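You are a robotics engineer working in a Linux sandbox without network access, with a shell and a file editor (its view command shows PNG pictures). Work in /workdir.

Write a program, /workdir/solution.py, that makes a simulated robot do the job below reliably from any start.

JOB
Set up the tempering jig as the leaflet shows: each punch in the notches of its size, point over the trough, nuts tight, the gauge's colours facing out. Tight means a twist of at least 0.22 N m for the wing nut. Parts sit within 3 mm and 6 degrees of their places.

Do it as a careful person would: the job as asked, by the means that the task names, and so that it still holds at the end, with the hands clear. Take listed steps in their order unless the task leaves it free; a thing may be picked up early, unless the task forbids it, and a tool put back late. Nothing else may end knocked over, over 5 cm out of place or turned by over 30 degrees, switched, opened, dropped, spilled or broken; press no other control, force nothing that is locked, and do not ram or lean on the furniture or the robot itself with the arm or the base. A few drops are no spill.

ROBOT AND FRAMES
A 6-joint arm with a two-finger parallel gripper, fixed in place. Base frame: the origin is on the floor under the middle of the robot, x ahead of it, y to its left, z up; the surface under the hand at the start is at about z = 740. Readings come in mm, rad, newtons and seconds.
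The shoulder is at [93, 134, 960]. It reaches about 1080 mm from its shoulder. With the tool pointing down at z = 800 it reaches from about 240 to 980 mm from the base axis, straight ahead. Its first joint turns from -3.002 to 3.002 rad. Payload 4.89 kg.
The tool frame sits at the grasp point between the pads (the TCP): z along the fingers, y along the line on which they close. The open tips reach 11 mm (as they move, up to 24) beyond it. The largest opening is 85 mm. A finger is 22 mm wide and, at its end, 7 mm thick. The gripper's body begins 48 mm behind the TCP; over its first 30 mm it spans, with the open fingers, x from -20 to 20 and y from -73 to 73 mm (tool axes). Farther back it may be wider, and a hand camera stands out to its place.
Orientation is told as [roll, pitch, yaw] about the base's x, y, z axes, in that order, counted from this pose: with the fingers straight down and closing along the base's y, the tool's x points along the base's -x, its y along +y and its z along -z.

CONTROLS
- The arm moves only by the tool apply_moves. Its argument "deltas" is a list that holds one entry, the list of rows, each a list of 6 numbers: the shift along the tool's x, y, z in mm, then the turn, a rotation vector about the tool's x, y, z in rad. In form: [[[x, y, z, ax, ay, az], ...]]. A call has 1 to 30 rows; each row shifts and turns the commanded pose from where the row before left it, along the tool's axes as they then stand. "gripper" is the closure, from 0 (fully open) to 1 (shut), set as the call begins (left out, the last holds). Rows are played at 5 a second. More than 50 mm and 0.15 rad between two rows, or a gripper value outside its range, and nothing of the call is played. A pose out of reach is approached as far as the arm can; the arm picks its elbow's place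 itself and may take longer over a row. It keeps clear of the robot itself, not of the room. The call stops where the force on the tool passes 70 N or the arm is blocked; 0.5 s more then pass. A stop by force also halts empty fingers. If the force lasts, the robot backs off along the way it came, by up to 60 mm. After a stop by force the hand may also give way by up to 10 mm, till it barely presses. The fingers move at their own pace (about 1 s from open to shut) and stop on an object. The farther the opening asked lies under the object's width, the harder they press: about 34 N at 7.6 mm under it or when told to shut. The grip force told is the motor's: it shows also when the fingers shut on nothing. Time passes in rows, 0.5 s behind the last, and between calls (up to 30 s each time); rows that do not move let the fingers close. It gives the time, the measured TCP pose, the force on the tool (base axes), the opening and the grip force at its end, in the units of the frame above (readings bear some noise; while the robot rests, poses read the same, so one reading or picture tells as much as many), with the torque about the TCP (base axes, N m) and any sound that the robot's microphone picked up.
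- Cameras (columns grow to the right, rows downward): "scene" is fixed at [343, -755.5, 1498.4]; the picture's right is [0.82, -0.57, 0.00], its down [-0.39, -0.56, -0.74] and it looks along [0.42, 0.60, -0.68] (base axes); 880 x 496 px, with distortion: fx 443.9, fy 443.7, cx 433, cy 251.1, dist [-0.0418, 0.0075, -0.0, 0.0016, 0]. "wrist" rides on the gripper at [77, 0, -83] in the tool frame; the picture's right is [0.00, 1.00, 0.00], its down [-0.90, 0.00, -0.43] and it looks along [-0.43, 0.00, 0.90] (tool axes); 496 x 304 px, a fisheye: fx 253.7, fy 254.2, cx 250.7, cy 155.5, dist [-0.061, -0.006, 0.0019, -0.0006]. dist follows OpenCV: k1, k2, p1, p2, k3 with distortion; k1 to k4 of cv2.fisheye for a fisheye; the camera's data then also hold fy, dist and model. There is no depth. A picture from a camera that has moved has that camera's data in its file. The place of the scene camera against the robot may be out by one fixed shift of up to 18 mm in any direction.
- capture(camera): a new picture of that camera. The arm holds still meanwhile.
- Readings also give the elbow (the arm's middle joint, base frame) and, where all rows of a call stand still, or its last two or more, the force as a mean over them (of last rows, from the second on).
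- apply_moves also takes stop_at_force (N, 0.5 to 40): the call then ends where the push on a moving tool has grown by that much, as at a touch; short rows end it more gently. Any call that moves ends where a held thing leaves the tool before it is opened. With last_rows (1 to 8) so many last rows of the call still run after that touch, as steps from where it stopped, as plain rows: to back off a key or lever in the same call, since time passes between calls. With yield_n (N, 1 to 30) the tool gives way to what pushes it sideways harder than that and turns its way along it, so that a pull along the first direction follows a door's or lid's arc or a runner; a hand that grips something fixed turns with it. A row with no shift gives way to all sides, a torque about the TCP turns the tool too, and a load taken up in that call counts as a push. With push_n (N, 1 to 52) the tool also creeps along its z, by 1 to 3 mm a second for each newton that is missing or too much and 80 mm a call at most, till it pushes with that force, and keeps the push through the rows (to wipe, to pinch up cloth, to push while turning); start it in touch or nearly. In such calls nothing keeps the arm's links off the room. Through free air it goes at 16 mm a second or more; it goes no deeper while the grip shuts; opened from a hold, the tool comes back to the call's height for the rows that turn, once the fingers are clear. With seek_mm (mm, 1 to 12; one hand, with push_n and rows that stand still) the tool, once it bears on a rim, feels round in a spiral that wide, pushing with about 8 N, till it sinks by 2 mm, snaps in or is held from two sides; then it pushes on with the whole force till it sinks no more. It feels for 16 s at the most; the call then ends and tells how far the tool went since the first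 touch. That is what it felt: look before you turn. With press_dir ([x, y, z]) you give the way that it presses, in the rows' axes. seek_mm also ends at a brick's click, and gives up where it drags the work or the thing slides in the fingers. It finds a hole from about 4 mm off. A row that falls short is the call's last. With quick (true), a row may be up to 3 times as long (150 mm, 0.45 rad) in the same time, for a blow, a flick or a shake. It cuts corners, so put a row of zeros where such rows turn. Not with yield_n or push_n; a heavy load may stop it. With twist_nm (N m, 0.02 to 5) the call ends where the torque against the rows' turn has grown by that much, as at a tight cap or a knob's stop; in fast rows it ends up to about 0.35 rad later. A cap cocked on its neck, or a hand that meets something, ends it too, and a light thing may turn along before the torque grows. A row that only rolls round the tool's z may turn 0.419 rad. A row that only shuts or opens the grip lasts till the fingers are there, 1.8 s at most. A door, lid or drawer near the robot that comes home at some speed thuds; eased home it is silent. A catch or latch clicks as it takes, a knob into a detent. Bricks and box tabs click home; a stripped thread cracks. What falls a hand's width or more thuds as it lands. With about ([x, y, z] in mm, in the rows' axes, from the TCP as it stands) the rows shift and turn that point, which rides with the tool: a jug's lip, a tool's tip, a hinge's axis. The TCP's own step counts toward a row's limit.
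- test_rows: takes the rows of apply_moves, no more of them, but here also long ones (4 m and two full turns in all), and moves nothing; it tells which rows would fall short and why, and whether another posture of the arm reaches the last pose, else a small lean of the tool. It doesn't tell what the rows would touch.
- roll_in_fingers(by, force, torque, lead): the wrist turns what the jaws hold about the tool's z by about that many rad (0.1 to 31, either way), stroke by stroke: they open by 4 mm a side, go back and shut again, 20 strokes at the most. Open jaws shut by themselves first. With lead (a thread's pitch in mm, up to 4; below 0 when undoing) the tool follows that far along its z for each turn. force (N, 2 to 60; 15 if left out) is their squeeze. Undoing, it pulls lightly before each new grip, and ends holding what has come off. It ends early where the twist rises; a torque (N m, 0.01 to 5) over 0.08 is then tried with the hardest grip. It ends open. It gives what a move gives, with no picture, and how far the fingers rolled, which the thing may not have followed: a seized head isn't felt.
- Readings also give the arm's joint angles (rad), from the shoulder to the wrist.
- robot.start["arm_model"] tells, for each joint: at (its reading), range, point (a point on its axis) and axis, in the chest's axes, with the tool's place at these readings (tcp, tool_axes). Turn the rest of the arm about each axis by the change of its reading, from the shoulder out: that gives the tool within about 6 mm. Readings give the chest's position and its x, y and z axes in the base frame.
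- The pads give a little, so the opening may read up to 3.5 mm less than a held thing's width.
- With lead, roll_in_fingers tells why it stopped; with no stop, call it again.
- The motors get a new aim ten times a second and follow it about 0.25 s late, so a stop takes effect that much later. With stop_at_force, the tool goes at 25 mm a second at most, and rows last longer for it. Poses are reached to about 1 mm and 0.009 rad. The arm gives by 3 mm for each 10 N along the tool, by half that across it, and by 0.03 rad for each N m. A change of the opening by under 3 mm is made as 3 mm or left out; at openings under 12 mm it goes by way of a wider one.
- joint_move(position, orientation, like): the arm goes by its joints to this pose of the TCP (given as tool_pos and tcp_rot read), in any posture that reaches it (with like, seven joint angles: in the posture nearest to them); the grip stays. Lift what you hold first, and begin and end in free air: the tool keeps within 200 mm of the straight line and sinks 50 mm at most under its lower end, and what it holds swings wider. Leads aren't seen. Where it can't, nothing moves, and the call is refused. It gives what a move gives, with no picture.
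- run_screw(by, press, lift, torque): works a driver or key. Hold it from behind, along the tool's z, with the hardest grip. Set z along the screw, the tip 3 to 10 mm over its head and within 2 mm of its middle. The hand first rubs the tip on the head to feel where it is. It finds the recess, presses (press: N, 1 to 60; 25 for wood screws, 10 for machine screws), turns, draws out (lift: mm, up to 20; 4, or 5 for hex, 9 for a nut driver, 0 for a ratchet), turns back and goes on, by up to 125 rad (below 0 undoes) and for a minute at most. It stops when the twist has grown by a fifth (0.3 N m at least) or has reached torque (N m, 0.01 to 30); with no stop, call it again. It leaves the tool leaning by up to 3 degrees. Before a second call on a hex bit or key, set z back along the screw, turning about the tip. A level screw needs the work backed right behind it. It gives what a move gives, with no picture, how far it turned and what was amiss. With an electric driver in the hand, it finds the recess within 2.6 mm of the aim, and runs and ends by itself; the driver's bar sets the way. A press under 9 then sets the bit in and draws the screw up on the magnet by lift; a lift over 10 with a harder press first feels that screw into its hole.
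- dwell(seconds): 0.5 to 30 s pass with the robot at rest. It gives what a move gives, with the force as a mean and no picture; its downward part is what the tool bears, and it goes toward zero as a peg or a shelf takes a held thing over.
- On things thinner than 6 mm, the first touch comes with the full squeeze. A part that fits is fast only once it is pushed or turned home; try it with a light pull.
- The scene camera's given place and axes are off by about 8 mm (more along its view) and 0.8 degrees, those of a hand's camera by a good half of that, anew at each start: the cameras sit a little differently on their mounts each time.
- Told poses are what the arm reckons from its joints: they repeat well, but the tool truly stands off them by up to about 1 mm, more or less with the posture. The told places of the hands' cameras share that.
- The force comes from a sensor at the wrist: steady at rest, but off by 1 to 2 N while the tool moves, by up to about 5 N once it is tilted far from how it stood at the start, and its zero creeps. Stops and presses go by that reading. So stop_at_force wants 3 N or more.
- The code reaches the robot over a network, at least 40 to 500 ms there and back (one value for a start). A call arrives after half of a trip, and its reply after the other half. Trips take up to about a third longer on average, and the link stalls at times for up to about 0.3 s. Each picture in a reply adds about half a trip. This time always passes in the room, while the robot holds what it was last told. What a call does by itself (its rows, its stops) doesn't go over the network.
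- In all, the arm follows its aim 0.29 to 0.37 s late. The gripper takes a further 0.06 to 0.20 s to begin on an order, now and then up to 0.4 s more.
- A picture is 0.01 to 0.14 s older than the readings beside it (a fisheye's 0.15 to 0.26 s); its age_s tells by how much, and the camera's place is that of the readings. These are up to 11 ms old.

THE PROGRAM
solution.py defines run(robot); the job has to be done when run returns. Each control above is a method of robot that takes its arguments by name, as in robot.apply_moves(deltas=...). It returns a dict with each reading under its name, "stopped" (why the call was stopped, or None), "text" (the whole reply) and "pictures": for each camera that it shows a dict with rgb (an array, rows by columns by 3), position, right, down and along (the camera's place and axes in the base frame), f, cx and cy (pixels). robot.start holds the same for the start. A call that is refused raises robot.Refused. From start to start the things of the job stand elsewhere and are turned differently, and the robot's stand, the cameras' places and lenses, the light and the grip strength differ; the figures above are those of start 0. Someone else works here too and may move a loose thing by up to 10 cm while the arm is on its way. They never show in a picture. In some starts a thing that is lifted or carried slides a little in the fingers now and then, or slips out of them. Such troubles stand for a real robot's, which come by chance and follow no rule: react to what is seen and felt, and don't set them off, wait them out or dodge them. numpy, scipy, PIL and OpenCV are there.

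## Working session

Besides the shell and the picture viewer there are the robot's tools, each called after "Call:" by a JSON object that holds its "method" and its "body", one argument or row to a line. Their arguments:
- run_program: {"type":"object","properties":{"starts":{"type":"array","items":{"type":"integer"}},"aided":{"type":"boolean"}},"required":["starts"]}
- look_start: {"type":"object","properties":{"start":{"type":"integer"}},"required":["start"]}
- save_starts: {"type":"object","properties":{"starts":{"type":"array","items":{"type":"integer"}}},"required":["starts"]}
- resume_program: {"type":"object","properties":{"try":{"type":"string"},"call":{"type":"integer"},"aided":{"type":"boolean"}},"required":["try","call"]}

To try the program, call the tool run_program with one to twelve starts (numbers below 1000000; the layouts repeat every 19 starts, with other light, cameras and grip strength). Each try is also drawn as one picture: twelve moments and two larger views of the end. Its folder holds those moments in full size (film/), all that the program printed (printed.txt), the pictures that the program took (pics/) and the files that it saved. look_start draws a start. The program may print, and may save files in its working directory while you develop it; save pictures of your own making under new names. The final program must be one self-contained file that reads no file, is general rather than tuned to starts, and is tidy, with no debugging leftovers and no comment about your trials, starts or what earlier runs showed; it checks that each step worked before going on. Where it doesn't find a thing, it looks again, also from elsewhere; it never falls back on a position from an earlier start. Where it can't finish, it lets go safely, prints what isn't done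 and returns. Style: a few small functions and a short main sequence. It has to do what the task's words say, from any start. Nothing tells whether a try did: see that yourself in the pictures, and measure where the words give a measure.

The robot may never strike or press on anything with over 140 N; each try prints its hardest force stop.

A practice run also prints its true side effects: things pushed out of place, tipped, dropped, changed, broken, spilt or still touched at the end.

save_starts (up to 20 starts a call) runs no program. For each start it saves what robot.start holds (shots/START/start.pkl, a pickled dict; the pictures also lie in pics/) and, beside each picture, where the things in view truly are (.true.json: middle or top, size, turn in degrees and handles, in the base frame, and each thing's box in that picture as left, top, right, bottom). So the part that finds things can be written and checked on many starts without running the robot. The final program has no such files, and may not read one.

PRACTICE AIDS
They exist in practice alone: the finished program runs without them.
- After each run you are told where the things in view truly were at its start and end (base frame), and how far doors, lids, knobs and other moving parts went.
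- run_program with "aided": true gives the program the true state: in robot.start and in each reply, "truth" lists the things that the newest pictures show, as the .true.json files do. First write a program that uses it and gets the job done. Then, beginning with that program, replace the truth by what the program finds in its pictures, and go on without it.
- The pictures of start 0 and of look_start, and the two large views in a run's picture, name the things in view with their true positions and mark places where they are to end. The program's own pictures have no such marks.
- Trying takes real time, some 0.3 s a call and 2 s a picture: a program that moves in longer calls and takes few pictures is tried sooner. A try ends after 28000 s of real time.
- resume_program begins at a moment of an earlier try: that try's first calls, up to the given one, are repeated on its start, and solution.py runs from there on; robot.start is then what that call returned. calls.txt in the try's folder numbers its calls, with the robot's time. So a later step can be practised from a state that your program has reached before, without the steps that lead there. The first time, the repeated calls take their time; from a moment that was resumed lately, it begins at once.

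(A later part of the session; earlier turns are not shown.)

View /workdir/tmp/a.png

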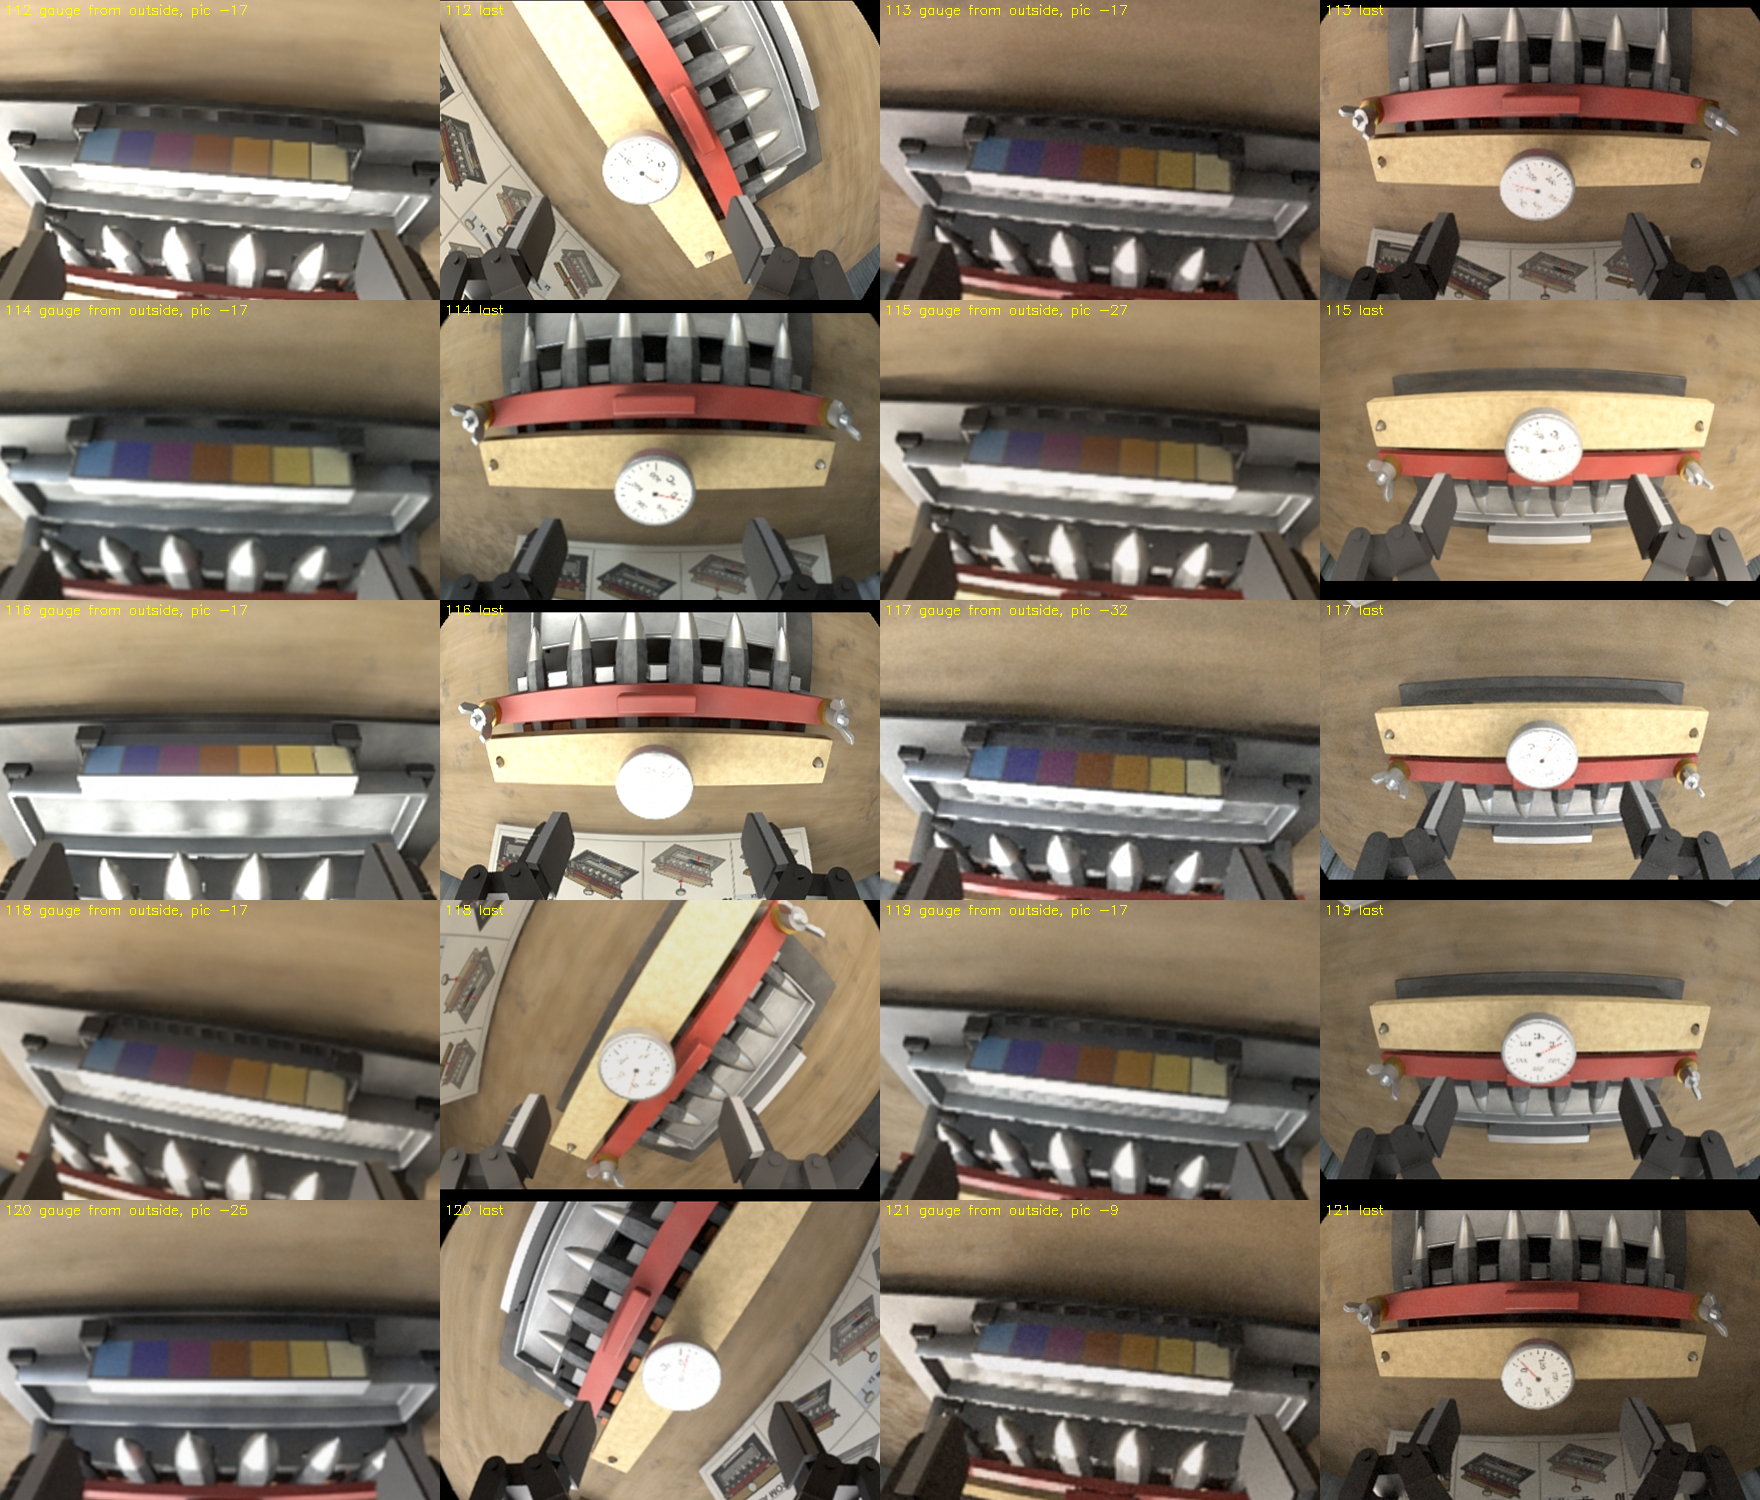

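View /workdir/runs/032_start117/film.png

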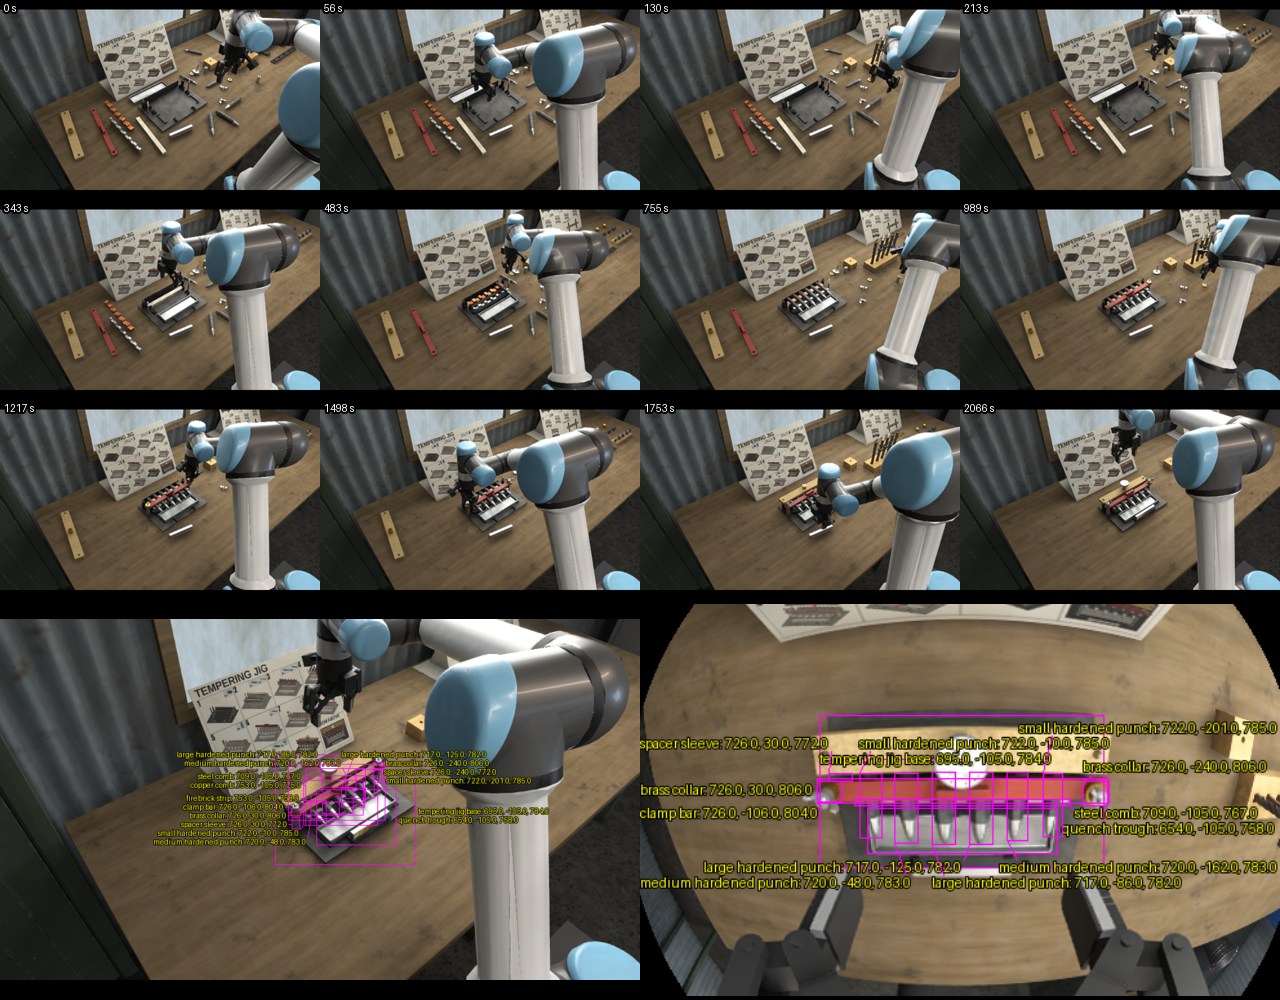

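```bash
cd /workdir; cat t42.py; sed -n '/^def run/,$p' solution.py; cat src/j_main.py | head -150; python t42.py runs/032_start121 list 45
```

```text
import sys,json,glob,cv2,numpy as np
from montage import montage
run=sys.argv[1]
fs=sorted(glob.glob(f'runs/{run}/pics/*_wrist.png'),key=lambda f:int(f.split('/')[-1].split('_')[0]))
if len(sys.argv)==4 and sys.argv[2]=='list':
    for i,f in enumerate(fs[:int(sys.argv[3])]): print(i,f.split('/')[-1][:-10],json.load(open(f[:-3]+'json'))['position'],end=' | ')
else:
    I=list(eval(sys.argv[2]));montage([np.clip(255*(cv2.imread(fs[i])/255.)**(1/1.3),0,255).astype(np.uint8) for i in I],'tmp/a.png',4,0.95,I)
def run(robot):
    bench, todo = Bench(robot), list(SEATS)
    try:
        bench.take_stock(bench.find_jig())
        while todo:
            fill(bench, todo[0])
            todo.pop(0)
        print('The jig is set up.')
    except (Trouble, Missing, ValueError, robot.Refused) as trouble:
        print(f'Stopped: {trouble}. Not done:', ', '.join(seat.kind.name for seat in todo))
    stand_back(bench)


# ---------------------------------------------------------------- the job

def next_part(bench, kind):
    """A loose part of a kind: one that lies on the jig, or else the nearest to the robot."""
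    for share in (0.5, 0, 0.25, 0.75):
        if not bench.loose(kind):
            bench.travel(SURVEY[0], WIDE_OPEN)
            bench.take_stock(bench.survey(share))
    if not bench.loose(kind):
        raise Missing(f'no {kind.name} was found')
    return min(bench.loose(kind), key=lambda thing: (not bench.on_jig(thing), np.linalg.norm(thing.middle - SHOULDER)))


def move(bench, thing, seat, allowed):
    """Takes a part to its seat and gives the goal there, or to a stop on the table and gives None."""
    plan = plan_transfer(thing, seat, bench.obstacles(thing), bench.table)
    if plan is None:
        drag(bench, thing)
        raise Lost(thing, thing.middle)
    grasp, goal, final = plan
    bench.tried.append(grasp.on(thing.pose))
    pick(bench, thing, grasp)
    lower(bench, goal, *((seat.entry, allowed) if final else (8, 8)))
    if final and thing.kind.name in PUNCHES:
        butt_up(bench, goal)
    let_go(bench)
    if final:
        return goal
    bench.seek([thing.kind], thing.middle, 40, thing)
    return None


def advance(bench, seat):
    """Brings a part one step towards its seat; tells whether it now sits there."""
    thing, allowed = next_part(bench, seat.kind), 13 if seat.kind is NUT else 2.5
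    if thing.kind is GAUGE:
        bench.face_colours(thing)
    goal = min(seat.poses, key=lambda pose: displacement(thing.kind, thing.pose, pose))
    if not seated(thing, goal, allowed):
        goal = move(bench, thing, seat, allowed)
        if goal is None:
            return False
    if thing.kind is NUT:
        thing.pose = goal
        screw_down(bench, thing)
        goal = thing.pose
    if not sits(bench, thing, goal):
        raise Trouble(f'the {thing.kind.name} does not sit in its place')
    thing.pose, thing.placed = goal, True
    return True


def recover(bench, trouble):
    """Empties the hand, looks for what has slipped or been lost, and checks whether the jig has moved."""
    thing = bench.load
    if thing:
        bench.arm.play([np.zeros(6)] * 3)
        if holding(bench):
            put_aside(bench)
        else:
            print(f'The {thing.kind.name} has dropped out of the fingers.')
            thing.pose, bench.load = bench.arm.pose @ bench.held, None
        bench.seek([thing.kind], np.r_[thing.middle[:2], bench.table.height], 130, thing)
    elif isinstance(trouble, Lost):
        kinds = [kind for kind in KINDS.values() if kind.family == trouble.thing.kind.family]
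        bench.seek(kinds, np.r_[trouble.place[:2], bench.table.height], 130, trouble.thing)
    bench.check_jig()


def fill(bench, seat):
    """Works at a seat until its part sits there."""
    trouble, bench.tried = None, []
    for _ in range(25):
        try:
            if trouble:
                recover(bench, trouble)
            trouble = None
            if advance(bench, seat.on(bench.jig)):
                return
        except Trouble as error:
            trouble = error
            print(f'Working on the {seat.kind.name}: {trouble}.')
    raise trouble or Trouble(f'the {seat.kind.name} did not reach its place')


def stand_back(bench):
    """Sets down whatever is still held, and raises the hand."""
    arm = bench.arm
    if bench.load and holding(bench):
        with contextlib.suppress(Trouble):
            put_aside(bench)
    arm.follow([raised(arm.pose, max(0, 1000 - arm.pose[2, 3]))])


def run(robot):
    bench, todo = Bench(robot), list(SEATS)
    try:
        bench.take_stock(bench.find_jig())
        while todo:
            fill(bench, todo[0])
            todo.pop(0)
        print('The jig is set up.')
    except (Trouble, Missing, ValueError, robot.Refused) as trouble:
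        print(f'Stopped: {trouble}. Not done:', ', '.join(seat.kind.name for seat in todo))
    stand_back(bench)
```

View /workdir/runs/032_start121/film.png

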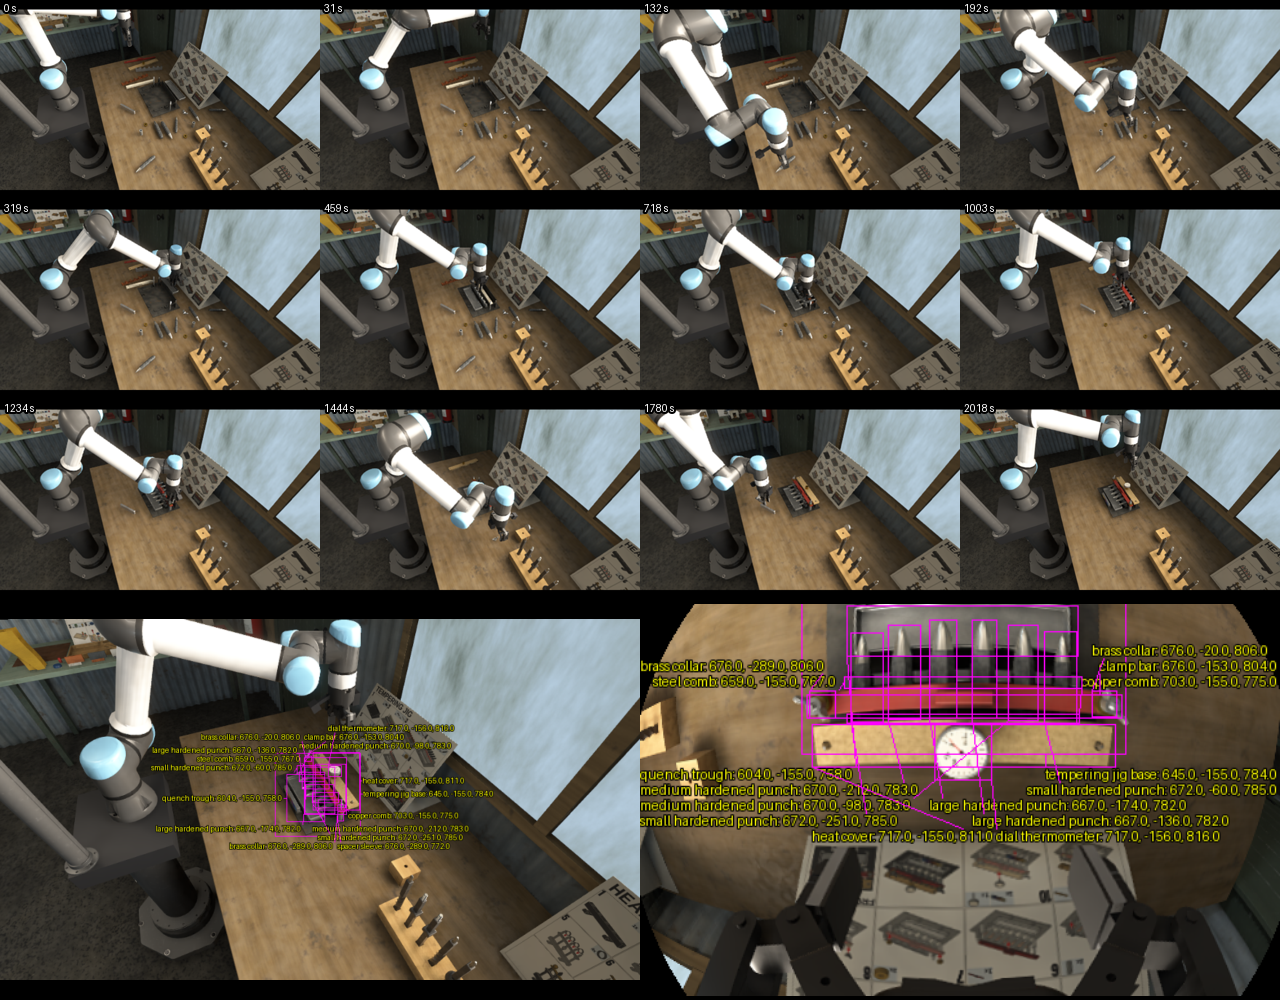

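```bash
cd /workdir; for p in "dropped out" "could not be got hold" "did not go in\|does not sit" "The jig is set up" "Stopped"; do echo "== $p: $(cat runs/03[12]_*/printed.txt | grep -c "$p") lines in $(grep -l "$p" runs/03[12]_*/printed.txt | wc -l) tries"; done; cat runs/03[12]_*/printed.txt | grep -v "tight at" | sort | uniq -c; cat runs/03[12]_*/printed.txt | grep -o "tight at [0-9.]*" | sort | sed -n '1p;$p'; cat runs/03[12]_*/printed.txt | grep -c "tight at"; cmp solution.py runs/032_start112/solution.py && cmp solution.py runs/031_start100/solution.py && echo "same file"
```

```text
== dropped out: 10 lines in 6 tries
== could not be got hold: 9 lines in 9 tries
== did not go in\|does not sit: 5 lines in 4 tries
== The jig is set up: 22 lines in 22 tries
== Stopped: 0 lines in 0 tries
      2 The cover has dropped out of the fingers.
     22 The jig is set up.
      4 The nut has dropped out of the fingers.
      2 The sleeve has dropped out of the fingers.
      1 The steel comb has dropped out of the fingers.
      1 The trough has dropped out of the fingers.
      2 Working on the brick: the brick could not be got hold of.
      1 Working on the copper comb: the copper comb could not be got hold of.
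      2 Working on the cover: a move was cut short.
      1 Working on the gauge: the gauge did not go in.
      3 Working on the nut: a move was cut short.
      3 Working on the nut: the nut could not be got hold of.
      1 Working on the nut: the nut slipped.
      2 Working on the sleeve: a move was cut short.
      1 Working on the steel comb: a move was cut short.
      1 Working on the steel comb: the steel comb did not go in.
      1 Working on the thermometer: the thermometer could not be got hold of.
      1 Working on the thermometer: the thermometer did not go in.
      1 Working on the trough: a move was cut short.
      2 Working on the trough: the trough could not be got hold of.
      2 Working on the trough: the trough does not sit in its place.
tight at 0.45
tight at 0.63
44
same file
```

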